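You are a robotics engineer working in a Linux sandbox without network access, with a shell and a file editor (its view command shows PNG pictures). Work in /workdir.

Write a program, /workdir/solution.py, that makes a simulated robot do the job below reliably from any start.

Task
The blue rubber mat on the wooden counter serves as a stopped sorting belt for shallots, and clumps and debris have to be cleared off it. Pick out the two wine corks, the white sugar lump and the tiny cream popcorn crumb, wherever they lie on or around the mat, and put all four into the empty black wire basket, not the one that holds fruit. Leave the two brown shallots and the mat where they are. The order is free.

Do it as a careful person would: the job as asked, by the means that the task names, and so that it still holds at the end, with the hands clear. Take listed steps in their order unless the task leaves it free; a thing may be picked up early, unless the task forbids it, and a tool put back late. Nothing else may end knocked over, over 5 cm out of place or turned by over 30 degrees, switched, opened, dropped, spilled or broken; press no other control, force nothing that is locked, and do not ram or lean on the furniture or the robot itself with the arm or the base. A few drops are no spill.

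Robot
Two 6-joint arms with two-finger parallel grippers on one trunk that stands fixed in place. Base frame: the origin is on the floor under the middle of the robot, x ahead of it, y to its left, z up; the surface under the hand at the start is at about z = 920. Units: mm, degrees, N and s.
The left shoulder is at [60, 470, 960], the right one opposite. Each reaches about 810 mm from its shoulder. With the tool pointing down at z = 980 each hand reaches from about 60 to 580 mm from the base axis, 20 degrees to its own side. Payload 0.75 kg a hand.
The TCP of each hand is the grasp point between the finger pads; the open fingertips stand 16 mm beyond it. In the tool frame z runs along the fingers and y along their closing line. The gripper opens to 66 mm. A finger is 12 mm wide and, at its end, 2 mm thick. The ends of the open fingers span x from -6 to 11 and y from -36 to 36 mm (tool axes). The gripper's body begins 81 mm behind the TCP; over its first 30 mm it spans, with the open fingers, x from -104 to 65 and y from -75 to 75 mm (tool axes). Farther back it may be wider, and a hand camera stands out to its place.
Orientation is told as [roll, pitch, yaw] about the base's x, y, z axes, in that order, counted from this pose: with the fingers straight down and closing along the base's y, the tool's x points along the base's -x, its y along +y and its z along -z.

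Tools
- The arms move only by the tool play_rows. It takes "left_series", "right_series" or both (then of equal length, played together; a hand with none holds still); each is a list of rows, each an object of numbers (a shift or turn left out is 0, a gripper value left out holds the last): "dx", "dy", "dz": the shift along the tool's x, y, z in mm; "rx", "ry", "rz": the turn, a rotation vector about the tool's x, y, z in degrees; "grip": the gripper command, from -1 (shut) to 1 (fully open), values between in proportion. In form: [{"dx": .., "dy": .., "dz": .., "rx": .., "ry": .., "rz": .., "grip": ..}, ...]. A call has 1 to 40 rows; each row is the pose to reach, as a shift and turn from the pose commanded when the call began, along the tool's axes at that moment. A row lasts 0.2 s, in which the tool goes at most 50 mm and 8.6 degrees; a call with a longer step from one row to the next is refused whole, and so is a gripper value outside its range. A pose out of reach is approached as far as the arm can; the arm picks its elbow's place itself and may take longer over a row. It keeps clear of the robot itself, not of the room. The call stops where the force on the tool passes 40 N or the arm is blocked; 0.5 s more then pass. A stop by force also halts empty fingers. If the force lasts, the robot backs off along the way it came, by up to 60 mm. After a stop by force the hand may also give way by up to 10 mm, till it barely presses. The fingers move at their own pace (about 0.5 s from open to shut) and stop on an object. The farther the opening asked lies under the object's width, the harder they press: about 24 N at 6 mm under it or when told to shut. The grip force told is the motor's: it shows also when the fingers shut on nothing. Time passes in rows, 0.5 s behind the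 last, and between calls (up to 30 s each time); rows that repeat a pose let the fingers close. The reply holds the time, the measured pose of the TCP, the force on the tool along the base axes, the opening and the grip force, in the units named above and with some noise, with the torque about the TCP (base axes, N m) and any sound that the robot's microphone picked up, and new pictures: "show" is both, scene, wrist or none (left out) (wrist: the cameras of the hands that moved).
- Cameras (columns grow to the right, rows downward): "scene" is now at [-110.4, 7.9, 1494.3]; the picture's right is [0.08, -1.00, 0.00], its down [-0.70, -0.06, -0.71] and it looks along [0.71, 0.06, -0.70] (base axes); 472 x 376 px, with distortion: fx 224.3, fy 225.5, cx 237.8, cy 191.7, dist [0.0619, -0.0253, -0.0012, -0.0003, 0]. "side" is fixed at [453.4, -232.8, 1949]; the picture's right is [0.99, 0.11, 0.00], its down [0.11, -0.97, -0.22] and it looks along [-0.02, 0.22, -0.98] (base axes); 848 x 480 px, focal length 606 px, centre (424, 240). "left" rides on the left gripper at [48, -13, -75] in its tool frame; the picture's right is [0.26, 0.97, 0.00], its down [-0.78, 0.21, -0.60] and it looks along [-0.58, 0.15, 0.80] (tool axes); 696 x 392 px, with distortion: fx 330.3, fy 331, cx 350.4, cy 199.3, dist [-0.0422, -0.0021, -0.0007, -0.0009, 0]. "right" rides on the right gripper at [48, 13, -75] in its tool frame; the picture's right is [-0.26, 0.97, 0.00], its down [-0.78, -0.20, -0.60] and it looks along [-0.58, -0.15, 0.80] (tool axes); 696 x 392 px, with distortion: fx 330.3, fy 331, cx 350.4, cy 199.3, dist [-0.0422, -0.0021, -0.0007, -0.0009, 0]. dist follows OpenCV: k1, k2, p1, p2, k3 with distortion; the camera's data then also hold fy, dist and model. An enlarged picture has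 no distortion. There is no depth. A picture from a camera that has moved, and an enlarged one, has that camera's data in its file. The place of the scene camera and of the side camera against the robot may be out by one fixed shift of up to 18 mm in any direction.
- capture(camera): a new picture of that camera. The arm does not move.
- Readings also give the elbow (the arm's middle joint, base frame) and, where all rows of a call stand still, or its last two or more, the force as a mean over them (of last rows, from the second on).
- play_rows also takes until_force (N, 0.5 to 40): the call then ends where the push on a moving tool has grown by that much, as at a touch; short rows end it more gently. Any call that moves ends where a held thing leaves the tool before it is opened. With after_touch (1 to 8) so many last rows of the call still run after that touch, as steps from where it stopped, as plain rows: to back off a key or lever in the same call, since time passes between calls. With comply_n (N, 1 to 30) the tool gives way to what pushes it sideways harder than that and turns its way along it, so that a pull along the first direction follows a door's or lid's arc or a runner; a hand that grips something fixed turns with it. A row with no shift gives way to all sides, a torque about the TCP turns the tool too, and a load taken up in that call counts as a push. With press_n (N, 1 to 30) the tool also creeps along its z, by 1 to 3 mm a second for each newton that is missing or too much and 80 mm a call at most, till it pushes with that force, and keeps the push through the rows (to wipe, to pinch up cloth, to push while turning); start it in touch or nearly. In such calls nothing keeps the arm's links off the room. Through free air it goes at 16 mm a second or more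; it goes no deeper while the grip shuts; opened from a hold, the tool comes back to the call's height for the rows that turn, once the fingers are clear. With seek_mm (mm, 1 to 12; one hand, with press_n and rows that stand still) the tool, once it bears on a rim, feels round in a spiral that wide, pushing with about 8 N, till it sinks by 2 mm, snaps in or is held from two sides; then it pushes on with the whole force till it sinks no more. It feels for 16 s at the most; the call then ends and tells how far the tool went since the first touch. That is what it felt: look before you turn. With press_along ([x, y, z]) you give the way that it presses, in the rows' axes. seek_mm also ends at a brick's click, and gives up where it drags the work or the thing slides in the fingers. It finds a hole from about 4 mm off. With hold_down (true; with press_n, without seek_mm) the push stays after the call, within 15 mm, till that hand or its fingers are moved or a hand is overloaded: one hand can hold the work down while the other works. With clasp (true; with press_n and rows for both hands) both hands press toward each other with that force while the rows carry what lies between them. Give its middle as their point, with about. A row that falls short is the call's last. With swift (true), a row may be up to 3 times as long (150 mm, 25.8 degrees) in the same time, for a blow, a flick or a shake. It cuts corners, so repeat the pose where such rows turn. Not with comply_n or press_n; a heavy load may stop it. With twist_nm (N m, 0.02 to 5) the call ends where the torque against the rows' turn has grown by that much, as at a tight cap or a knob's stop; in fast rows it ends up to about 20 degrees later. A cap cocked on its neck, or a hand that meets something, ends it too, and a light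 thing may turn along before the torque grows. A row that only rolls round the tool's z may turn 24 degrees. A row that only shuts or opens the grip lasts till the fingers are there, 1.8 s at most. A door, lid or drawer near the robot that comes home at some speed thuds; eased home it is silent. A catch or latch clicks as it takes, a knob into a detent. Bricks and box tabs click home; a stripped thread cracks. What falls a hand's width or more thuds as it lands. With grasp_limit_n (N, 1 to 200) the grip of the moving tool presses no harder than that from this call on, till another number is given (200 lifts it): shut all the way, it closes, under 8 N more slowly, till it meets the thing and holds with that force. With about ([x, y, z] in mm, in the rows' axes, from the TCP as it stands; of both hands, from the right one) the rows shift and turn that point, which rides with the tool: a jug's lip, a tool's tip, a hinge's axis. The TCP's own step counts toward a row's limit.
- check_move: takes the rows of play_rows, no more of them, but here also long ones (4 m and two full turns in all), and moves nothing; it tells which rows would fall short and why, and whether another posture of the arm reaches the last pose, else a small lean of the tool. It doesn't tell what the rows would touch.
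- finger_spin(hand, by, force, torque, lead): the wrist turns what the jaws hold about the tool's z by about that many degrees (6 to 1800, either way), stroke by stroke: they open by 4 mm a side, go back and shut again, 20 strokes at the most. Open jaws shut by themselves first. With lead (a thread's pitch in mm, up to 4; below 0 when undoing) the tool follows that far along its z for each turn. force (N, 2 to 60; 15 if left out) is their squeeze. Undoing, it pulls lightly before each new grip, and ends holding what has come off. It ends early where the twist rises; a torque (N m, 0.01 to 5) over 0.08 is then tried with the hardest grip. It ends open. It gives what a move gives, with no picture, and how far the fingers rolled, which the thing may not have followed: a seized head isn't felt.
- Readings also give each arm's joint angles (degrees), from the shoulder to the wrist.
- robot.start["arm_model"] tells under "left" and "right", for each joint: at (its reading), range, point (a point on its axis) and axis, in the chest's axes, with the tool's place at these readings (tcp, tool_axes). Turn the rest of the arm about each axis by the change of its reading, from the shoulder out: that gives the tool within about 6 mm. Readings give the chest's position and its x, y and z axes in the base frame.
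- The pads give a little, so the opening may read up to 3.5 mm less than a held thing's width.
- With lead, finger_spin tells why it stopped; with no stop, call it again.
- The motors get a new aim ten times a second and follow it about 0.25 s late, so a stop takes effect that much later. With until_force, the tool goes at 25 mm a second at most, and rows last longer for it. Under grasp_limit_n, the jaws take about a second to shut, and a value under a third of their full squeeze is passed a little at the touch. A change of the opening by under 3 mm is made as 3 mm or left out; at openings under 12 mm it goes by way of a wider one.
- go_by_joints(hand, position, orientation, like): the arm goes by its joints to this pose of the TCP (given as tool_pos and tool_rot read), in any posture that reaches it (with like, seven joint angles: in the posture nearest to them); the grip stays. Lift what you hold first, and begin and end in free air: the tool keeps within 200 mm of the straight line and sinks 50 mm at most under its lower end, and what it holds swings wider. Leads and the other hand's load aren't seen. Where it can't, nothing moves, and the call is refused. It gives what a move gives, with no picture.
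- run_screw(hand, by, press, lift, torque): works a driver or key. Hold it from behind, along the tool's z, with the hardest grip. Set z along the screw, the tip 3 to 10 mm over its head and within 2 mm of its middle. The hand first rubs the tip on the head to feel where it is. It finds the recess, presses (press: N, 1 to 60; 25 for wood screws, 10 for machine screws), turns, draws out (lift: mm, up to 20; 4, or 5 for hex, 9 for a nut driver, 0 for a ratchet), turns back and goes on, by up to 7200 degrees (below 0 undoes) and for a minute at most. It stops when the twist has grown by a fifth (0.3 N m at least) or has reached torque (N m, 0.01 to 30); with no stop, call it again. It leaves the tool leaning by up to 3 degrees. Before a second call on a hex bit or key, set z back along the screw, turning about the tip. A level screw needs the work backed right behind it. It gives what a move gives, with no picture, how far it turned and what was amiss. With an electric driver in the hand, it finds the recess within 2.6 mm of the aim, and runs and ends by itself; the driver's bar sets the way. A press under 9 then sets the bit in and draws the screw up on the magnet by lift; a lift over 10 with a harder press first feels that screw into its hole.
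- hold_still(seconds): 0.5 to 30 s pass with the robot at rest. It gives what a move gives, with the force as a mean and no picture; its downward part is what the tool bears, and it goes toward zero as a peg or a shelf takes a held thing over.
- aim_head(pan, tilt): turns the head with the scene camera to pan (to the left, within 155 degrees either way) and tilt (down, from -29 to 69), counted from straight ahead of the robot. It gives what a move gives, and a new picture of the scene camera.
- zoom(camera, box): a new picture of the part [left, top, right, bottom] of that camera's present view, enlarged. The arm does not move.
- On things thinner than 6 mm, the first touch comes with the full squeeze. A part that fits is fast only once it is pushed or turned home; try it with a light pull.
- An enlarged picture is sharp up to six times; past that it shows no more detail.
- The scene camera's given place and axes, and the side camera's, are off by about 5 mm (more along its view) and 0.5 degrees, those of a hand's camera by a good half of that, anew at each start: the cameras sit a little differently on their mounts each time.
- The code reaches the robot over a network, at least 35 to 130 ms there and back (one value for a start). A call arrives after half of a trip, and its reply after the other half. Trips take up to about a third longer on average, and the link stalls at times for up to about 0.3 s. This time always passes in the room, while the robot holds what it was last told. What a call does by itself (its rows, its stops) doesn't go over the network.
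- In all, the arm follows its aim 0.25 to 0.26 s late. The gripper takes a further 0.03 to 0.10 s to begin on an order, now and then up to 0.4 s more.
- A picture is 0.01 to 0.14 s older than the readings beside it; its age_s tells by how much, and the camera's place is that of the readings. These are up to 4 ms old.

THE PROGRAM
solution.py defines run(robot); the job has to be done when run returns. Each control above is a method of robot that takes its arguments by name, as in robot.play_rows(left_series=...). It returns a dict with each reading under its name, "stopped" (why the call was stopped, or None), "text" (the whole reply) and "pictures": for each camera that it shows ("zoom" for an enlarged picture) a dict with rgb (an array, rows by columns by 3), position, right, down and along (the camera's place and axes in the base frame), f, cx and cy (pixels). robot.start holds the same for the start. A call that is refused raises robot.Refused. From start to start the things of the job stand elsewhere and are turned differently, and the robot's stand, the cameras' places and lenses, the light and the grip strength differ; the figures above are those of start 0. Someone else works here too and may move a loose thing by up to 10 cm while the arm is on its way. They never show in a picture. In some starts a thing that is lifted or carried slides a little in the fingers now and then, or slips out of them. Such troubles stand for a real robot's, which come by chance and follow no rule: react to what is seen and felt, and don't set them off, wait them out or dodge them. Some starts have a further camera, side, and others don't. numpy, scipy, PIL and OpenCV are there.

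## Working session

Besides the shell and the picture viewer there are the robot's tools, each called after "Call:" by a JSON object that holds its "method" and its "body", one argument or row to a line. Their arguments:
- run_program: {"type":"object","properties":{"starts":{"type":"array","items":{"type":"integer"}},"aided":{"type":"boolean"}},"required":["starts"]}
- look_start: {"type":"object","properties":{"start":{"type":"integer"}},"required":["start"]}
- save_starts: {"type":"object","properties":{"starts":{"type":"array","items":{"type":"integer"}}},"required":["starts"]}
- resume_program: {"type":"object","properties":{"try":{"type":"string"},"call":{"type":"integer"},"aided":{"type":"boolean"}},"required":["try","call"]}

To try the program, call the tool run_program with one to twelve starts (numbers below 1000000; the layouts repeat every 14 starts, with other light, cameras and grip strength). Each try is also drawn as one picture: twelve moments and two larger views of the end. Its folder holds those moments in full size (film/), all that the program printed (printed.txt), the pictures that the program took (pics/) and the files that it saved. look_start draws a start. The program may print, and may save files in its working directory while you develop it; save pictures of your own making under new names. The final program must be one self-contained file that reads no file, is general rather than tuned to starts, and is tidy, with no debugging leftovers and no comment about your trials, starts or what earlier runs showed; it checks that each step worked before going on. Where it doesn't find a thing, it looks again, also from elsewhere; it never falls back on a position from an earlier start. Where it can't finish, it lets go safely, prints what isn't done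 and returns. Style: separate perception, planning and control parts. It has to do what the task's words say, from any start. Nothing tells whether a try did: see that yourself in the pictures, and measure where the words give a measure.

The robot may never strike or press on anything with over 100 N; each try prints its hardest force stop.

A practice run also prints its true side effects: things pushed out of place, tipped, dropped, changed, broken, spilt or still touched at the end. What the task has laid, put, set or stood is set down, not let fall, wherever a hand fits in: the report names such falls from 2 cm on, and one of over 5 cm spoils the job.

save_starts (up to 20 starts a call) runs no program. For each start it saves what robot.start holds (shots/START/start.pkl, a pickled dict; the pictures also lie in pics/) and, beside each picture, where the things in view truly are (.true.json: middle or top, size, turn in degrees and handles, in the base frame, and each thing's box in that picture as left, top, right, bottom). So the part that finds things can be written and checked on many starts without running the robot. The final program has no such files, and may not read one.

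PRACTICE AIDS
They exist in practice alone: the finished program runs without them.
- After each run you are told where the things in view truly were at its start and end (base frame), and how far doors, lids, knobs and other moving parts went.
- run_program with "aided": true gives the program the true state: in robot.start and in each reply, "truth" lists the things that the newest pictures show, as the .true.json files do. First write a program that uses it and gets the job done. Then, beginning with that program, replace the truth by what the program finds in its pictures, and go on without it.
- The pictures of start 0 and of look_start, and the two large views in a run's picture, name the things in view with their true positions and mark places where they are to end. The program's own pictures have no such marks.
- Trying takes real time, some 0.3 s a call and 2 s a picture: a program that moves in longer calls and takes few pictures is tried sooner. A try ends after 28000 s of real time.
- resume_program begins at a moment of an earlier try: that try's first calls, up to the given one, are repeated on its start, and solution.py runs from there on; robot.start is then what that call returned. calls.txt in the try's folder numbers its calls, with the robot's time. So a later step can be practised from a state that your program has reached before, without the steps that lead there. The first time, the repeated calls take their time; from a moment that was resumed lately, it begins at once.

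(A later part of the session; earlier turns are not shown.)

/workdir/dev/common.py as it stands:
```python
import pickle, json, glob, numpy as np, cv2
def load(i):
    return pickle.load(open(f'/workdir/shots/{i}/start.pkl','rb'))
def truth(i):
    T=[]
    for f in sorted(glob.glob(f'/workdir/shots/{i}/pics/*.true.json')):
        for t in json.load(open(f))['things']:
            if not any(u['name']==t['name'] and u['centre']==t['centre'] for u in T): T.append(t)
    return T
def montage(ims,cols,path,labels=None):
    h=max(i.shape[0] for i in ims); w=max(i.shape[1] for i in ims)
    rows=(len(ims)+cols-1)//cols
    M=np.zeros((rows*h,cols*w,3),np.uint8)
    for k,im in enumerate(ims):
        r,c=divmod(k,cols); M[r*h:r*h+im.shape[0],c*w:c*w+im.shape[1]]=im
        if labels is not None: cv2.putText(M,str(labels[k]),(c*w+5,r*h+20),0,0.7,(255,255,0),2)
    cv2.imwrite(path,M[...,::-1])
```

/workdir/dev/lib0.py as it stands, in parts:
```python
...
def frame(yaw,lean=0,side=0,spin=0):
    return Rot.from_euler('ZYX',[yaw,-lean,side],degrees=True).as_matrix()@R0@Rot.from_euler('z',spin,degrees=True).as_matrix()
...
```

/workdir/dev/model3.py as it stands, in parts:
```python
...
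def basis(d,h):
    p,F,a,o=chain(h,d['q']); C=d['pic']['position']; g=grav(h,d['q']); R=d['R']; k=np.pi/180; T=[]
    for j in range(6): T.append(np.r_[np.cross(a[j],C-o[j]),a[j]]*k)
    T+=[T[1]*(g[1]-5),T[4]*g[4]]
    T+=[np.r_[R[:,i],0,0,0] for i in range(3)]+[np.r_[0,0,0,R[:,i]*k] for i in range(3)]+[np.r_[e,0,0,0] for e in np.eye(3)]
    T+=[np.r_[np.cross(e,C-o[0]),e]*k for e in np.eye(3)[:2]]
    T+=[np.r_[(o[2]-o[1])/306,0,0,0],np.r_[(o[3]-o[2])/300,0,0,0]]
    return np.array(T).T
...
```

```bash
mkdir -p /workdir/parts; cd /workdir/parts; cat > a_geometry.py <<'E'
"""Clear two corks, a sugar lump and a popcorn crumb off the mat into the empty wire basket.

The mat's known square is the common reference: the head camera and both arms are calibrated
against its edges, and all places are kept in that frame. What the hand at the basket cannot
reach, the other hand sets down for it on the mat. Units are mm, degrees and N.
"""
from collections import Counter
from dataclasses import dataclass, replace
from itertools import product

import cv2
import numpy as np
from scipy import ndimage
from scipy.spatial.transform import Rotation


class Trouble(Exception):
    """A step did not work; the message says which."""


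# ======================================================================================
# Models: the things, the arms and the gripper
# ======================================================================================

COUNTER_Z = 920.0
MAT_Z = 923.0
MAT_HALF = 180.0
BASKET_FLOOR_Z = 923.0
BASKET_FLOOR_RADIUS = 50.0
BASKET_RIM = (133.0, 1023.0)  # radius and height
BASKET_WALL = np.array([[68, 926], [90, 935], [110, 953], [125, 981], [131, 1005], [133, 1023.0]])
FRUIT_RIM = (153.0, 1053.0)
WANTED = Counter({"cork": 2, "sugar lump": 1, "popcorn crumb": 1})

HANDS = ("left", "right")
SHOULDER = {"left": np.array([60.0, 470.0, 960.0]), "right": np.array([60.0, -470.0, 960.0])}
JOINT_SIGNS = {"left": np.array([-1, 1, 1, -1, 1, -1]), "right": np.ones(6)}
ELBOW_OFFSET = np.array([60.0, 0.0, 300.0])
UPPER_ARM, FOREARM, WRIST_TO_TCP = np.linalg.norm(ELBOW_OFFSET), 300.0, 199.7
STRAIGHT_ELBOW = np.degrees(np.arctan2(ELBOW_OFFSET[0], ELBOW_OFFSET[2]))
JOINT_LIMITS = np.array([[-120, -95, STRAIGHT_ELBOW + 19, -100, 15, -160], [120, 66, 165, 100, 121, 160]])
POINTING_DOWN = np.diag([-1.0, 1.0, -1.0])
FULL_OPENING = 66.0
FINGER_PROFILE = np.array([[-24, -40], [-2, 16], [9, 16], [27, -40.0]])  # tool x and z
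FINGER_OUTLINE = np.array([[15.5, 13.6, -16], [8.9, 0.1, 16.7], [-1.1, -0.3, 15.8], [-12.1, 2.6, -16]])


def turn(axis, degrees):
    """Rotation matrices about x (0), y (1) or z (2), for an angle or an array of angles."""
    angle = np.radians(degrees)
    i, j = (axis + 1) % 3, (axis + 2) % 3
    matrix = np.zeros(np.shape(angle) + (3, 3))
    matrix[..., axis, axis] = 1
    matrix[..., i, i] = matrix[..., j, j] = np.cos(angle)
    matrix[..., j, i], matrix[..., i, j] = np.sin(angle), -np.sin(angle)
    return matrix


def rotation(vector):
    return Rotation.from_rotvec(vector, degrees=True).as_matrix()


def rotation_vector(matrix):
    return Rotation.from_matrix(matrix).as_rotvec(degrees=True)


def apply(matrix, vector):
    return (matrix @ np.asarray(vector, float)[..., None])[..., 0]


def transposed(matrix):
    return np.swapaxes(matrix, -1, -2)


def length(vector):
    return np.linalg.norm(vector, axis=-1)


def at_height(xy, z):
    xy = np.asarray(xy, float)
    return np.concatenate([xy, np.broadcast_to(z, xy.shape[:-1])[..., None]], -1)


def heading(degrees):
    return turn(2, degrees)[..., :2, 0]


def circle(radius, count=24):
    return radius * heading(np.arange(count) * 360 / count)


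def bearing(hand, xy):
    """The direction in which a place lies from a shoulder."""
    away = np.asarray(xy)[..., :2] - SHOULDER[hand][:2]
    return np.degrees(np.arctan2(away[..., 1], away[..., 0]))


def tool_axes(yaw, lean):
    """A tool with a level closing line whose fingers lean from straight down towards the yaw."""
    return turn(2, yaw) @ turn(1, -np.asarray(lean)) @ POINTING_DOWN


@dataclass(frozen=True, eq=False)
class Shape:
    """One way in which one kind of thing can rest, in a frame on the surface under its middle."""
    kind: str
    points: np.ndarray  # their convex hull is the thing
    balls: np.ndarray  # x, y, z and radius of balls that fill it
    faces: tuple  # directions along which it can be pinched; none for a round thing
    usual: bool = True

    @property
    def height(self):
        return self.points[:, 2].max()


def cylinder_points(radius, height):
    return np.vstack([at_height(circle(radius), z) for z in (0, height)])


def block(kind, size, usual):
    corners = np.array(list(product((-0.5, 0.5), (-0.5, 0.5), (0, 1)))) * size
    balls = np.c_[(corners + [0, 0, size[2] / 2]) / 2, np.full(8, 7.0)]
    return Shape(kind, corners, balls, (0, 90), usual)


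def egg(kind, size, faces):
    rings = [at_height(circle(np.cos(a), 16), np.sin(a) + 1) for a in np.linspace(-1.4, 1.4, 9)]
    reach = (size[0] - size[1]) / 2
    balls = [[x, 0, size[2] / 2, size[1] / 2 + 1] for x in np.unique([-reach, 0, reach])]
    return Shape(kind, np.vstack(rings) * size / 2, np.array(balls), faces)


SHAPES = (
    Shape("cork", cylinder_points(11, 42), np.array([[0, 0, z, 12.5] for z in (10, 21, 33)]), ()),
    Shape("cork", cylinder_points(11, 42)[:, ::-1] + [-21, 0, 11],
          np.array([[x, 0, 11, 12.5] for x in (-12, 0, 12)]), (90,), False),
    block("sugar lump", (27, 18, 12), True),
    block("sugar lump", (27, 12, 18), False),
    block("sugar lump", (18, 12, 27), False),
    egg("popcorn crumb", (11, 11, 11), ()),
    egg("shallot", (58, 30, 28), (90,)),
)


@dataclass(eq=False)
class Thing:
    shape: Shape
    foot: np.ndarray  # the point under its middle
    yaw: float = 0.0
    score: float = 0.0  # how well it matched its picture

    @property
    def kind(self):
        return self.shape.kind

    @property
    def middle(self):
        return self.foot + [0, 0, self.shape.height / 2]

    @property
    def points(self):
        return self.foot + self.shape.points @ turn(2, self.yaw).T

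    @property
    def balls(self):
        balls = self.shape.balls
        return np.c_[self.foot + balls[:, :3] @ turn(2, self.yaw).T, balls[:, 3]]


@dataclass
class Mat:
    centre: np.ndarray
    yaw: float

    def inset(self, xy):
        """How far places lie inside the nearest edge; negative off the mat."""
        local = (np.asarray(xy)[..., :2] - self.centre) @ turn(2, self.yaw)[:2, :2]
        return MAT_HALF - np.abs(local).max(-1)

    def surface_z(self, xy):
        return np.where(self.inset(xy) > 0, MAT_Z, COUNTER_Z)

    @property
    def normals(self):
        return heading(self.yaw + 90 * np.arange(4))

    def corners(self, margin=0.0):
        outward = self.normals + np.roll(self.normals, 1, 0)
        return at_height(self.centre + (MAT_HALF + margin) * outward, MAT_Z)


class Kinematics:
    """One arm's geometry. Its errors are six joint offsets, a shift and a tilt of the shoulder."""

    def __init__(self, hand, errors=np.zeros(11)):
        self.hand = hand
        self.offsets = errors[:6]
        self.shoulder = SHOULDER[hand] + errors[6:9]
        self.base = rotation([errors[9], errors[10], 0])

    def chain(self, joints):
        """Elbow, wrist, TCP and tool axes, for joint angles of any batch shape."""
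        q = np.moveaxis(joints + self.offsets, -1, 0)
        upper = self.base @ turn(2, q[0]) @ turn(1, q[1])
        fore = upper @ turn(1, q[2])
        axes = fore @ turn(2, q[3]) @ turn(1, q[4]) @ turn(2, q[5])
        elbow = self.shoulder + upper @ ELBOW_OFFSET
        wrist = elbow + FOREARM * fore[..., 2]
        return elbow, wrist, wrist + WRIST_TO_TCP * axes[..., 2], axes

    def pose(self, joints):
        return self.chain(joints)[2:]

    def joints(self, place, axes):
        """Elbow-up joint angles for tool poses; a pose out of reach gives a straight elbow."""
        wrist = (place - WRIST_TO_TCP * axes[..., 2] - self.shoulder) @ self.base
        x, y, z = np.moveaxis(wrist, -1, 0)
        cosine = (length(wrist) ** 2 - UPPER_ARM ** 2 - FOREARM ** 2) / (2 * UPPER_ARM * FOREARM)
        bend = np.arccos(np.clip(cosine, -1, 1))
        slope = np.arctan2(np.hypot(x, y), z) - np.arctan2(FOREARM * np.sin(bend), UPPER_ARM + FOREARM * np.cos(bend))
        waist, slope, bend = np.degrees([np.arctan2(y, x), slope, bend])
        rest = transposed(self.base @ turn(2, waist) @ turn(1, slope + bend)) @ axes
        roll, pitch, spin = np.degrees([np.arctan2(rest[..., 1, 2], rest[..., 0, 2]),
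                                        np.arccos(np.clip(rest[..., 2, 2], -1, 1)),
                                        np.arctan2(rest[..., 2, 1], -rest[..., 2, 0])])
        return np.stack([waist, slope - STRAIGHT_ELBOW, bend + STRAIGHT_ELBOW, roll, pitch, spin], -1) - self.offsets

    def subdivide(self, path, step, angle):
        """The joint path with points added, so that no step of the tool is longer or turns more."""
        places, axes = self.pose(np.asarray(path))
        turns = length(rotation_vector(transposed(axes[:-1]) @ axes[1:]))
        counts = np.ceil(np.maximum(length(np.diff(places, axis=0)) / step, turns / angle) + 1e-9).astype(int)
        pieces = [np.linspace(a, b, n + 1)[1:] for a, b, n in zip(path[:-1], path[1:], counts)]
        return np.vstack([path[0]] + pieces)


def within_limits(joints):
    return np.all((joints >= JOINT_LIMITS[0]) & (joints <= JOINT_LIMITS[1]), -1)


def finger_balls():
    """Balls that fill the finger on the +y side, with y counted from its pad."""
    balls = []
    for z in (15, 10, 4, -4, -14, -26, -40, -55, -68):
        back = min(16 - z, 70)
        radius, half_width = min(1 + 0.165 * back, 13), 5.5 + 0.33 * back
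        for side in (-1, 0, 1):
            balls.append([3.5 - 0.03 * back + side * (half_width - radius), 0.07 * back + radius, z, radius])
    return np.array(balls)


def body_balls(hand):
    """Balls that fill the gripper's rail, its camera, its counterpiece and the wrist."""
    camera_y = -15 if hand == "left" else 15
    return np.array([[1, y, -92, 21] for y in range(-58, 59, 29)]
                    + [[20, 0, -93, 19], [-18, 0, -93, 19], [57, camera_y, -84, 17], [45, camera_y, -108, 18]]
                    + [[-84, 0, -123, 33], [-48, 0, -130, 24]] + [[0, 0, z, 34] for z in (-130, -165, -200)], float)


FINGER_BALLS = finger_balls()
BODY_BALLS = {hand: body_balls(hand) for hand in HANDS}


def both_fingers(points, opening):
    """Points given for one finger, on both fingers at these openings, in the tool frame."""
    one = points + np.multiply.outer(np.asarray(opening) / 2, [[0, 1, 0]])
    return np.concatenate([one, one * [1, -1, 1]], -2)
E
cat > b_perception.py <<'E'


# ======================================================================================
# Perception
# ======================================================================================

@dataclass
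class View:
    """An undistorted picture and the pose of its camera (axes: right, down, along)."""
    rgb: np.ndarray
    lens: np.ndarray
    place: np.ndarray
    axes: np.ndarray

    @classmethod
    def of(cls, picture):
        lens = np.array([[picture["f"], 0, picture["cx"]],
                         [0, picture.get("fy", picture["f"]), picture["cy"]], [0, 0, 1.0]])
        rgb = np.ascontiguousarray(picture["rgb"], np.uint8)
        if picture.get("dist") is not None:
            rgb = cv2.undistort(rgb, lens, np.array(picture["dist"], float))
        u, _, v = np.linalg.svd(np.column_stack([picture[key] for key in ("right", "down", "along")]))
        return cls(rgb, lens, np.array(picture["position"], float), u @ v)

    @property
    def size(self):
        return np.array(self.rgb.shape[1::-1])

    def project(self, points):
        image = (points - self.place) @ self.axes @ self.lens.T
        return image[..., :2] / np.maximum(image[..., 2:], 1e-3)

    def rays(self, pixels):
        return at_height(pixels, 1.0) @ np.linalg.inv(self.lens).T

    def cast(self, points, z):
        """Where the lines of sight through points meet the level plane at z."""
        return meet_plane(self.place, points - self.place, z)

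    def flatten(self, grid, z):
        """The picture laid onto a level plane, and where that plane is in view."""
        pixels = self.project(at_height(grid.places, z)).astype(np.float32)
        inside = np.all((pixels > 2) & (pixels < self.size - 3), -1)
        return cv2.remap(self.rgb.astype(np.float32), np.clip(pixels, -9, 9999), None, cv2.INTER_LINEAR), inside


def meet_plane(origin, directions, z):
    return origin[..., :2] + directions[..., :2] * (z - origin[..., 2:]) / np.minimum(directions[..., 2:], -1e-3)


class Grid:
    """A raster of level places round a centre, with columns along x and rows along y."""

    def __init__(self, centre, half, step=1.0):
        ticks = np.arange(-half, half + step / 2, step)
        self.origin, self.step = np.asarray(centre, float) - half, step
        self.places = centre + np.stack(np.meshgrid(ticks, ticks), -1)

    def hull(self, xy, margin=0.0):
        return hull_mask((xy - self.origin) / self.step, self.places.shape[:2], margin / self.step)


def disc(radius):
    return cv2.getStructuringElement(cv2.MORPH_ELLIPSE, (2 * int(round(radius)) + 1,) * 2)


def grown(mask, radius):
    return cv2.dilate(mask.astype(np.uint8), disc(radius)) > 0


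def hull_mask(pixels, shape, margin=0.0):
    mask = np.zeros(shape, np.uint8)
    corners = cv2.convexHull(np.round(np.clip(pixels, -4000, 4000) * 16).astype(np.int32))
    cv2.fillConvexPoly(mask, corners, 1, shift=4)
    return grown(mask, margin)


def sample(image, pixels):
    return ndimage.map_coordinates(image, [pixels[..., 1], pixels[..., 0]], order=1, mode="nearest")


def blueness(rgb):
    return (rgb[..., 1] + rgb[..., 2]) / 2 - rgb[..., 0]


def mat_mask(rgb):
    return blueness(rgb) > np.maximum(35, 0.3 * rgb.mean(-1))


# ---- Calibration against the mat's edges ----

def mat_edge_rays(view):
    """Rays to the straight stretches of the border between blue rubber and something lighter."""
    smooth = cv2.GaussianBlur(view.rgb.astype(np.float32), (0, 0), 0.8)
    blue, light = blueness(smooth), smooth.mean(-1)
    contours, _ = cv2.findContours(mat_mask(smooth).astype(np.uint8), cv2.RETR_EXTERNAL, cv2.CHAIN_APPROX_NONE)
    found = [np.zeros((0, 2))]
    for contour in (c[:, 0].astype(float) for c in contours if cv2.contourArea(c) > 600):
        stretches = contour[(np.arange(0, len(contour), 6)[:, None] + np.arange(-10, 11)) % len(contour)]
        middle, along = stretches.mean(1), stretches[:, -1] - stretches[:, 0]
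        outward = along[:, ::-1] * [-1, 1] / (length(along)[:, None] + 1e-9)
        good = np.abs(((stretches - middle[:, None]) * outward[:, None]).sum(-1)).max(1) < 1.3
        good &= np.all((middle > 8) & (middle < view.size - 9), -1)
        across = middle[:, None] + np.linspace(-6, 6, 49)[:, None] * outward[:, None]
        profile, shade = sample(blue, across), sample(light, across)
        inner, outer = profile[:, :6].mean(1, keepdims=True), profile[:, -6:].mean(1, keepdims=True)
        good &= (inner[:, 0] > 35) & (outer[:, 0] < 5) & (shade[:, -6:].mean(1) > 0.65 * shade[:, :6].mean(1))
        offset = np.clip((profile - outer) / (inner - outer + 1e-6), 0, 1).sum(1) / 4 - 6.125
        found.append((middle + offset[:, None] * outward)[good])
    return view.rays(np.vstack(found))


def edge_misfit(place, axes, rays, mat, sides):
    """The angles by which rays miss their sides of the mat, in thousandths of a radian."""
    normals = mat.normals[sides]
    planes = np.cross(at_height(mat.centre + MAT_HALF * normals, MAT_Z) - place,
                      at_height(normals[:, ::-1] * [-1, 1], 0))
    sight = apply(axes, rays)
    return 1000 * (planes * sight).sum(-1) / length(planes) / length(sight)


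def fit_to_mat(situation, rays, guess, prior, spread):
    """Robust least squares for the values with which situation(values) puts the rays on the mat's edges.

    situation gives the camera place and axes for the rays, and the mat. Returns the values and
    which rays fit them.
    """
    values = np.array(guess, float)
    for gate, scale in ((70, 40), (70, 20), (40, 10), (25, 5), (12, 3), (6, 2), (4, 1.5), (4, 1.5)):
        place, axes, mat = situation(values)
        spots = meet_plane(place, apply(axes, rays), MAT_Z)
        sides = ((spots - mat.centre) @ mat.normals.T).argmax(-1)

        def misfit(trial):
            trial_place, trial_axes, trial_mat = situation(trial)
            return edge_misfit(trial_place, trial_axes, rays, trial_mat, sides)

        errors = misfit(values)
        slopes = np.column_stack([(misfit(values + 1e-3 * unit) - errors) * 1e3 for unit in np.eye(len(values))])
        weights = (np.abs(mat.inset(spots)) < gate) / (1 + (errors / scale) ** 2) / (2 * scale) ** 2
        values -= np.linalg.solve(slopes.T @ (weights[:, None] * slopes) + np.diag(spread ** -2.0),
                                  slopes.T @ (weights * errors) + (values - prior) / spread ** 2)
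    return values, (np.abs(errors) < 4) & (weights > 0)


def find_mat(view):
    """The mat, roughly, if a picture shows the whole of it."""
    count, labels, stats, _ = cv2.connectedComponentsWithStats(mat_mask(view.rgb.astype(np.float32)).astype(np.uint8))
    for label in 1 + np.argsort(-stats[1:count, cv2.CC_STAT_AREA])[:4]:
        pixels = np.argwhere(labels == label)[:, ::-1]
        spots = meet_plane(view.place, apply(view.axes, view.rays(pixels)), MAT_Z)
        centre, sides, yaw = cv2.minAreaRect(spots.astype(np.float32))
        if np.abs(np.array(sides) / (2 * MAT_HALF) - 1).max() < 0.15:
            return Mat(np.array(centre), (yaw + 45) % 90 - 45)
    return None


class HeadCalibration:
    """The shift and turn that put the head camera's pictures into the mat's frame."""

    def __init__(self):
        self.values = np.zeros(6)

    def correct(self, view, values=None):
        values = self.values if values is None else values
        return replace(view, place=view.place + values[:3], axes=rotation(values[3:6]) @ view.axes)

    def fit(self, view, mat, camera_too):
        """The mat as fitted to an uncorrected picture, or None if too little of it fits."""
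        def situation(values):
            fitted = self.correct(view, values)
            return fitted.place, fitted.axes, Mat(values[6:8], values[8])

        guess = np.r_[self.values, mat.centre, mat.yaw]
        spread = np.r_[np.repeat([10, 0.5], 3) * (1 if camera_too else 1e-4), 100, 100, 20]
        values, fits = fit_to_mat(situation, mat_edge_rays(view), guess, guess, spread)
        if fits.sum() < 45:
            return None
        self.values = values[:6]
        return situation(values)[2]


class HandCalibration:
    """The errors of one arm and of its camera's mount, as learnt from that camera's pictures."""
    SPREAD = np.r_[1, 1, 1, 3, 3, 3, 12, 12, 12, 0.4, 0.4, 3, 3, 3, 0.3, 0.3, 0.3]
    MOUNT_SHIFT = slice(11, 14)

    def __init__(self, hand, view, joints):
        self.hand = hand
        self.values, self.prior, self.spread = np.zeros(17), np.zeros(17), self.SPREAD.copy()
        self.sightings = []
        self.on_tool = self.in_tool_frame(view, joints)

    @property
    def kinematics(self):
        return Kinematics(self.hand, self.values)

    def in_tool_frame(self, view, joints):
        place, axes = Kinematics(self.hand).pose(joints)
        return replace(view, place=(view.place - place) @ axes, axes=axes.T @ view.axes)

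    def camera_pose(self, joints, values):
        place, axes = Kinematics(self.hand, values).pose(joints)
        return (place + axes @ (self.on_tool.place + values[self.MOUNT_SHIFT]),
                axes @ rotation(values[14:]) @ self.on_tool.axes)

    def correct(self, view, joints):
        place, axes = self.camera_pose(joints, self.values)
        return replace(view, place=place, axes=axes)

    def fit_mount(self, views):
        """Find the camera's shift on its mount from the dark outline of the fully open fingers."""
        light = np.log(np.mean([view.rgb.max(-1) for view in views], 0) + 25)
        light = cv2.GaussianBlur(light, (0, 0), 0.8)
        ends = both_fingers(FINGER_OUTLINE, FULL_OPENING)
        edges = [(ends[i], ends[i + 1]) for i in range(3)] + [(ends[i + 1], ends[i]) for i in range(4, 7)]
        points = np.vstack([np.linspace(a, b, 3 + int(length(b - a) / 3))[1:-1] for a, b in edges])
        along = np.vstack([np.tile(b - a, (1 + int(length(b - a) / 3), 1)) for a, b in edges])
        along = self.on_tool.project(points + 0.01 * along) - self.on_tool.project(points)
        outward = along[:, ::-1] * [1, -1] / length(along)[:, None]
        shift = np.zeros(3)
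        for span, steps, across in ((10, 21, 3.0), (2, 17, 1.2)):
            shifts = shift + np.array(list(product(np.linspace(-span, span, steps), repeat=3)))
            pixels = self.on_tool.project(points - shifts[:, None])
            contrast = sample(light, pixels + across * outward) - sample(light, pixels - across * outward)
            scores = np.minimum(contrast, 0.9).mean(1)
            shift = shifts[scores.argmax()]
        if scores.max() > 0.25:
            self.values[self.MOUNT_SHIFT] = self.prior[self.MOUNT_SHIFT] = shift
            self.spread[self.MOUNT_SHIFT] = 0.4

    def add(self, view, joints, mat):
        """Keep the mat's edges as seen in a picture; they are fitted relative to where the mat was then."""
        self.sightings.append((joints, mat_edge_rays(view), mat))

    def fit(self):
        """Fit all pictures so far. Returns how many of them show a good stretch of edge that fits."""
        joints, rays, mats = zip(*self.sightings)
        owner = np.repeat(np.arange(len(rays)), [len(r) for r in rays])
        centres = at_height([mat.centre for mat in mats], 0)
        unturn = turn(2, [-mat.yaw for mat in mats])

        def situation(values):
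            place, axes = self.camera_pose(np.array(joints), values)
            return apply(unturn, place - centres)[owner], (unturn @ axes)[owner], Mat(np.zeros(2), 0.0)

        self.values, fits = fit_to_mat(situation, np.vstack(rays), self.values, self.prior, self.spread)
        return int((np.bincount(owner, fits) >= np.maximum(20, 0.6 * np.bincount(owner))).sum())


# ---- The baskets ----

def find_rim(view, rim, around, reach, step):
    """Centres of dark rings of this size, as (centre, contrast), the clearest first."""
    radius, z = rim
    grid = Grid(around, reach + radius + 20, step)
    rgb, inside = view.flatten(grid, z)
    light = rgb.mean(-1)
    dark = np.where(inside, np.clip(1 - light / np.percentile(light[inside], 75), 0, 1), 0.5)
    distance = length(Grid(np.zeros(2), step * np.ceil((radius + 16) / step), step).places)
    wire, outside = np.abs(distance - radius + 1) < 3.5, np.abs(distance - radius - 9) < 4.5
    response = cv2.filter2D(dark.astype(np.float32), -1, wire / wire.sum() - outside / outside.sum())
    response[np.abs(grid.places - around).max(-1) > reach] = 0
    peaks = (response == ndimage.maximum_filter(response, int(100 / step))) & (response > 0.12)
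    return sorted(zip(grid.places[peaks], response[peaks]), key=lambda peak: -peak[1])


def holds_fruit(view, centre):
    rgb, _ = view.flatten(Grid(centre, 70, 2.0), COUNTER_Z + 55)
    return np.mean(rgb[..., 0] - rgb[..., 2] > np.maximum(60, 0.6 * rgb[..., 0])) > 0.12


def basket_outline(centre):
    return np.vstack([at_height(centre + circle(radius + 5), z) for radius, z in BASKET_WALL])


# ---- The small things ----

class TopView:
    """A picture laid flat on the counter, with the evidence that a thing covers each millimetre."""

    def __init__(self, view, grid, hidden=()):
        self.view, self.grid = view, grid
        self.rgb, self.known = view.flatten(grid, MAT_Z)
        for outline in hidden:
            covered = hull_mask(view.project(outline), view.rgb.shape[:2], 4).astype(np.uint8) * 255
            self.known &= replace(view, rgb=covered).flatten(grid, MAT_Z)[0] == 0
        self.evidence = np.zeros(self.known.shape, np.float32)
        self.white = 255.0

    def weigh_mat(self, mat):
        """On the mat, whatever is not blue is a thing."""
        inset = mat.inset(self.grid.places)
        blue = blueness(self.rgb) / (self.rgb.mean(-1) + 10)
        rubber = self.known & (inset > 2.5) & (blue > 0.3)
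        if rubber.sum() < 500:
            self.known &= inset < -3.5
            return
        self.white = np.median(self.rgb[rubber].max(-1))
        self.evidence = np.clip(1.5 - 2.5 * blue / np.median(blue[rubber]), 0, 1) * (inset > -3.5)
        self.known &= (inset > 2.5) | (inset < -3.5) | (self.evidence < 0.5)

    def weigh_wood(self, mat):
        """Off the mat, a thing is what stands out from the grain round it."""
        wood = self.known & (mat.inset(self.grid.places) < -3.5)
        if wood.sum() < 500:
            self.known &= ~wood
            return
        logs = np.log(self.rgb + 10)
        light, warmth = (stand_out(channel, wood) for channel in (logs.mean(-1), logs[..., 0] - logs[..., 2]))
        contrast = np.max([light / 0.1, -light / 0.45, np.abs(warmth) / 0.12], 0)
        self.evidence[wood] = np.clip(contrast[wood] - 0.5, 0, 1)

    def silhouette(self, thing):
        return (self.view.cast(thing.points, MAT_Z) - self.grid.origin) / self.grid.step

    def shows_bare(self, thing):
        """Whether the picture shows that a thing is not at its place."""
        inside = hull_mask(self.silhouette(thing), self.known.shape)
        seen = inside & self.known
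        return seen.sum() > max(30, 0.6 * inside.sum()) and self.evidence[seen].mean() < 0.3


def stand_out(channel, valid):
    """A channel less its median over some 6 cm round each place."""
    filled = np.where(valid, channel, np.median(channel[valid])).astype(np.float32)
    coarse = ndimage.median_filter(cv2.resize(filled, None, fx=1 / 6, fy=1 / 6, interpolation=cv2.INTER_AREA), 11)
    return channel - cv2.resize(coarse, channel.shape[::-1])


def colour_fits(kind, rgb, white):
    """Whether pixels have the colour of this kind of thing; white is a light level of their picture."""
    light = np.log(rgb.mean(-1) + 10)
    bright = np.percentile(rgb.max(-1), 70) / white
    warmth = np.median((rgb[:, 0] - rgb[:, 2]) / (rgb[:, 0] + 10))
    redness = np.median((rgb[:, 0] - rgb[:, 1]) / (rgb[:, 0] + 10))
    return True


def match(top, known, thing, around, reach):
    """The thing moved to where, within reach of a pixel, its silhouette best fits the evidence."""
    outline = top.silhouette(thing)
    middle = (outline.max(0) + outline.min(0)) / 2
    half = np.ceil((outline.max(0) - outline.min(0)) / 2).astype(int) + 5
    inside = hull_mask((outline - middle) * (1 - 0.5 / (half - 5)) + half, 2 * half[::-1] + 1)
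    ring = grown(inside, 4) & ~grown(inside, 1)
    low, high = around - half - reach, around + half + reach + 1
    if low.min() < 0 or np.any(high > known.shape[::-1]):
        return replace(thing, score=0.0)
    window = np.s_[low[1]:high[1], low[0]:high[0]]
    seen = known[window].astype(np.float32)
    means, shares = [], []
    for mask in (inside.astype(np.float32), ring.astype(np.float32)):
        count = cv2.matchTemplate(seen, mask, cv2.TM_CCORR)
        means.append(cv2.matchTemplate(seen * top.evidence[window], mask, cv2.TM_CCORR) / (count + 1))
        shares.append(count / mask.sum())
    scores = means[0] - means[1] - 0.5 * (1 - np.minimum(*shares)) ** 2 - 0.04 * (not thing.shape.usual)
    scores = cv2.GaussianBlur(scores, (0, 0), 0.6) * (np.minimum(*shares) > 0.4)
    _, score, _, spot = cv2.minMaxLoc(scores)
    shrink = (top.view.place[2] - thing.middle[2]) / (top.view.place[2] - MAT_Z)
    shift = (around - reach + spot - middle) * top.grid.step * shrink
    return replace(thing, foot=thing.foot + [*shift, 0], score=score)


def explain_blob(top, known, blob, surface_z):
    """The thing that best accounts for a blob of evidence or for a part of it."""
    pixels = np.argwhere(blob)[:, ::-1]
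    around = np.round((pixels.max(0) + pixels.min(0)) / 2).astype(int)
    reach = int(min(np.ptp(pixels, axis=0).max() / 2 + 8, 40))
    spot = at_height(top.grid.origin + around * top.grid.step, MAT_Z)
    options = []
    for shape in SHAPES:
        xy = top.view.cast(spot, MAT_Z + shape.height / 2)
        start = Thing(shape, at_height(xy, surface_z(xy)))
        if cv2.contourArea(cv2.convexHull(top.silhouette(start).astype(np.float32))) > 4 * len(pixels):
            continue
        yaws = range(0, 180, 18) if shape.faces else [0]
        best = max((match(top, known, replace(start, yaw=yaw), around, reach) for yaw in yaws), key=lambda t: t.score)
        for step in (6, 3):
            outline = top.silhouette(best)
            middle = np.round((outline.max(0) + outline.min(0)) / 2).astype(int)
            best.foot[2] = surface_z(best.foot)
            best = max((match(top, known, replace(best, yaw=best.yaw + change), middle, 4)
                        for change in ((-step, 0, step) if shape.faces else [0])), key=lambda t: t.score)
        covered = hull_mask(top.silhouette(best), blob.shape) & blob
        if covered.sum() >= 30 and colour_fits(shape.kind, top.rgb[covered], top.white):
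            options.append((best.score + 0.25 * covered.sum() / len(pixels), best))
    return max(options, key=lambda option: option[0])[1] if options else None


def find_things(top, region, surface_z, least_score=0.55):
    """The things that account for the blobs of evidence that reach into a region."""
    known, things = top.known.copy(), []
    marked = ndimage.binary_opening((top.evidence > 0.5) & known, disc(1))
    labels, _ = ndimage.label(marked)
    sizes = np.bincount(labels.ravel())
    for label in np.unique(labels[region & marked]):
        blob = labels == label
        while 45 <= blob.sum() and sizes[label] < 12000:
            thing = explain_blob(top, known, blob, surface_z)
            if thing is None or thing.score < least_score:
                break
            things.append(thing)
            known &= ~hull_mask(top.silhouette(thing), known.shape, 2)
            blob = ndimage.binary_opening(blob & known, disc(2))
    return things
E
cd /workdir/dev; cat > t1.py <<'E'
import sys,time,pickle
exec(open('../parts/a_geometry.py').read()+open('../parts/b_perception.py').read())
from common import truth,montage,load
np.set_printoptions(precision=2,suppress=True,linewidth=200)
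def read_joints(r,h):
    q=np.delete(r[h+'_joint angles'],2)*JOINT_SIGNS[h]; k=Kinematics(h); p=k.pose(q)[0]
    J=(k.pose(q+0.01*np.eye(6))[0]-p).T*100
    return q+np.linalg.pinv(J)@(np.array(r[h+'_tool_pos'])-p)
if __name__=='__main__':
  for s in (0,9):
    L=pickle.load(open(f'../runs/004_start{s}/log.pkl','rb'))
    wide=View.of(L[0]['pictures']['scene']); mat=find_mat(wide); print(mat)
    t=time.time(); print([(c,round(v,2),holds_fruit(wide,c)) for c,v in find_rim(wide,BASKET_RIM,mat.centre,650,3.)][:4],time.time()-t)
    print([(c,round(v,2),holds_fruit(wide,c)) for c,v in find_rim(wide,FRUIT_RIM,mat.centre,750,3.)][:4])
    head=HeadCalibration(); S={h:[] for h in HANDS}
    for d in L:
        if 'left_tool_pos' in d: last=d
        if d['tag']=='mat': v=View.of(d['pictures']['zoom']); mat=head.fit(v,mat,True); print(mat,head.values,len(mat_edge_rays(v))); sv=head.correct(v)
        if d['tag']=='basket': v=head.correct(View.of(d['pictures']['zoom'])); print(find_rim(v,BASKET_RIM,mat.centre+[70,-300],110,1.))
        if d['tag']=='cal':
            h,p=list(d['pictures'].items())[0]; S[h].append((View.of(p),read_joints(last,h)))
    t=time.time(); top=TopView(sv,Grid(mat.centre,330)); top.weigh_mat(mat); top.weigh_wood(mat)
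    for th in find_things(top,mat.inset(top.grid.places)>0,mat.surface_z): print(th.kind,th.shape.usual,th.foot[:2]-mat.centre,th.yaw,round(th.score,2))
    print(time.time()-t)
    T=truth(s); mc=[t['centre'][:2] for t in T if 'mat' in t['name']][0]; print([(t['name'],np.array(t['centre'][:2])-mc,t['yaw']) for t in T if t['name'] not in('apple','orange')])
    for h in HANDS:
        for sub in (slice(None),slice(0,None,6),slice(3,None,6)):
            c=HandCalibration(h,View.of(L[0]['pictures'][h]),read_joints(L[0],h)); t=time.time()
            c.fit_mount([v for v,q in S[h][sub]]); m=c.prior[11:14].copy()
            for v,q in S[h][sub]: c.add(v,q,mat)
            n=c.fit(); k=c.kinematics
            if sub==slice(None): k0=k
            P=np.array([[*mat.centre+[-80,-80 if h=='right' else 50],930],[*mat.centre+([70,-300] if h=='right' else [100,0]),930]]); q=k0.joints(P,tool_axes(bearing(h,P),35))
            print(h,n,len(c.sightings),m,c.values,'%.1fs'%(time.time()-t),(k.pose(q)[0]-k0.pose(q)[0]).ravel())
E
export OMP_NUM_THREADS=1 OPENBLAS_NUM_THREADS=1; python3 t1.py
```

```text
Mat(centre=array([416.49, 187.62]), yaw=0.14302770793437958)
[(array([ 522.49, -117.38]), np.float32(0.23), np.False_), (array([ 480.49, -399.38]), np.float32(0.16), np.True_)] 0.15960192680358887
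[(array([ 453.49, -126.38]), np.float32(0.19), np.False_), (array([906.49, 920.62]), np.float32(0.15), np.False_)]
Mat(centre=array([411.17, 181.02]), yaw=np.float64(0.17385393531197518)) [ 0.05  0.07 -9.35 -0.13 -0.1   0.  ] 82
[(array([ 508.17, -120.98]), np.float32(0.39497104))]
popcorn crumb True [-51.75 -76.73] 0 0.82
cork True [-88.2 -45.7] 0 0.92
sugar lump True [155.37 -25.5 ] 12 0.77
sugar lump True [-33.57  16.  ] 138 0.89
shallot True [-79.77 100.3 ] 90 0.7
shallot True [123.96 106.15] 93 0.94
1.4508552551269531
[('wine cork', array([-90., -46.]), -112.0), ('mesh basket', array([  88., -300.]), 87.0), ('wine cork', array([149., -28.]), -166.0), ('popcorn crumb', array([-53., -76.]), 31.0), ('sugar lump', array([-35.,  15.]), 48.0), ('shallot', array([-79., 102.]), -90.0), ('fruit basket', array([ 110., -610.]), -90.0), ('drying mat', array([0., 0.]), -90.0), ('shallot', array([124., 106.]), -90.0)]
left 38 38 [0. 0. 0.] [  0.93  -0.22   0.63  -2.59  -1.34  -2.04 -10.97   7.53   2.72  -0.1   -0.07  -0.06   2.29   6.21  -0.08   0.06  -0.04] 1.5s [0. 0. 0. 0. 0. 0.]
left 7 7 [0. 0. 0.] [  0.81  -0.58   0.87  -2.32  -1.49  -2.08 -11.21   7.38   3.29  -0.08   0.29   0.12   2.09   6.26  -0.04   0.05  -0.04] 0.5s [-1.38  0.04 -0.18 -1.34 -0.39 -0.36]
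left 6 6 [0. 0. 0.] [  0.84   0.04   0.14  -2.56  -0.94  -2.14 -10.69   8.02   1.81  -0.14  -0.07   0.2    2.29   6.5   -0.05  -0.    -0.04] 0.4s [ 1.13 -1.04 -0.11  0.87 -0.89 -0.62]
right 38 38 [0. 0. 0.] [  0.62   0.37  -0.46  -1.35  -2.14  -0.79 -16.68   4.13   1.55   0.02  -0.04  -1.19  -1.16  -0.98   0.13   0.07  -0.  ] 1.4s [0. 0. 0. 0. 0. 0.]
right 7 7 [0. 0. 0.] [  0.62   0.53  -0.69  -1.31  -1.97  -0.82 -16.4    3.8    2.11   0.06   0.02  -0.87  -0.76  -0.92   0.22  -0.02  -0.  ] 0.4s [ 0.21  0.09  0.01  0.56  0.17 -0.13]
right 6 6 [0. 0. 0.] [  0.43   0.3   -0.7   -1.18  -2.03  -0.94 -17.33   3.72   0.87  -0.19  -0.22  -1.69  -1.06  -0.72   0.06   0.16  -0.  ] 0.4s [ 1.24 -0.64  0.34  1.1  -1.12  1.47]
Mat(centre=array([545.97,  98.08]), yaw=-0.3065032958984375)
[(array([ 615.97, -209.92]), np.float32(0.21), np.False_), (array([ 552.97, -182.92]), np.float32(0.13), np.False_)] 0.13354873657226562
[(array([ 546.97, -218.92]), np.float32(0.16), np.False_)]
Mat(centre=array([537.72,  92.19]), yaw=np.float64(-0.20986454729202114)) [ 0.08  0.06 -2.   -0.28  0.08  0.  ] 133
[(array([ 603.72, -214.81]), np.float32(0.3324502))]
cork True [-148.89  -38.98] 0 0.95
cork True [-52.67 -36.09] 0 0.94
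popcorn crumb True [ 12.62 -34.42] 0 0.84
sugar lump True [-33.62  15.84] 75 0.92
shallot True [-79.39 100.54] 87 0.68
shallot True [125.32 106.37] 96 0.94
1.4276366233825684Traceback (most recent call last):
  File "/workdir/dev/t1.py", line 25, in <module>
    T=truth(s); mc=[t['centre'][:2] for t in T if 'mat' in t['name']][0]; print([(t['name'],np.array(t['centre'][:2])-mc,t['yaw']) for t in T if t['name'] not in('apple','orange')])
                   ~~~~~~~~~~~~~~~~~~~~~~~~~~~~~~~~~~~~~~~~~~~~~~~~~~^^^
IndexError: list index out of range
```

```bash
cd /workdir/dev; cat > t2.py <<'E'
from t1 import *
out=[];out2=[]
for s,off in ((0,(88,-300)),(9,(60,-305))):
    L=pickle.load(open(f'../runs/004_start{s}/log.pkl','rb'))
    wide=View.of(L[0]['pictures']['scene']); mat=find_mat(wide); head=HeadCalibration()
    for d in L:
        if d['tag']=='mat': v=View.of(d['pictures']['zoom']); mat=head.fit(v,mat,True); sv=head.correct(v)
        if d['tag']=='basket': v=head.correct(View.of(d['pictures']['zoom']))
    c=mat.centre+turn(2,mat.yaw)[:2,:2]@off; g=Grid(c,165,.5); im=v.flatten(g,1023)[0].astype(np.uint8)
    for p in circle(133,60): cv2.circle(im,tuple(((c+p-g.origin)*2).round().astype(int).tolist()),2,(255,0,0),-1)
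    top=TopView(sv,Grid(mat.centre,330)); top.weigh_mat(mat); top.weigh_wood(mat)
    a=top.rgb.astype(np.uint8); e=np.dstack([top.evidence*255*top.known]*3).astype(np.uint8); e[~top.known]=(0,0,120)
    for th in find_things(top,mat.inset(top.grid.places)>0,mat.surface_z):
        for x in (a,e): cv2.polylines(x,[cv2.convexHull(top.silhouette(th).round().astype(np.int32))],True,(255,0,0))
    out+=[im,a,e]
montage(out,3,'../view/a.png')
E
python3 t2.py
```

```text
(no output)
```

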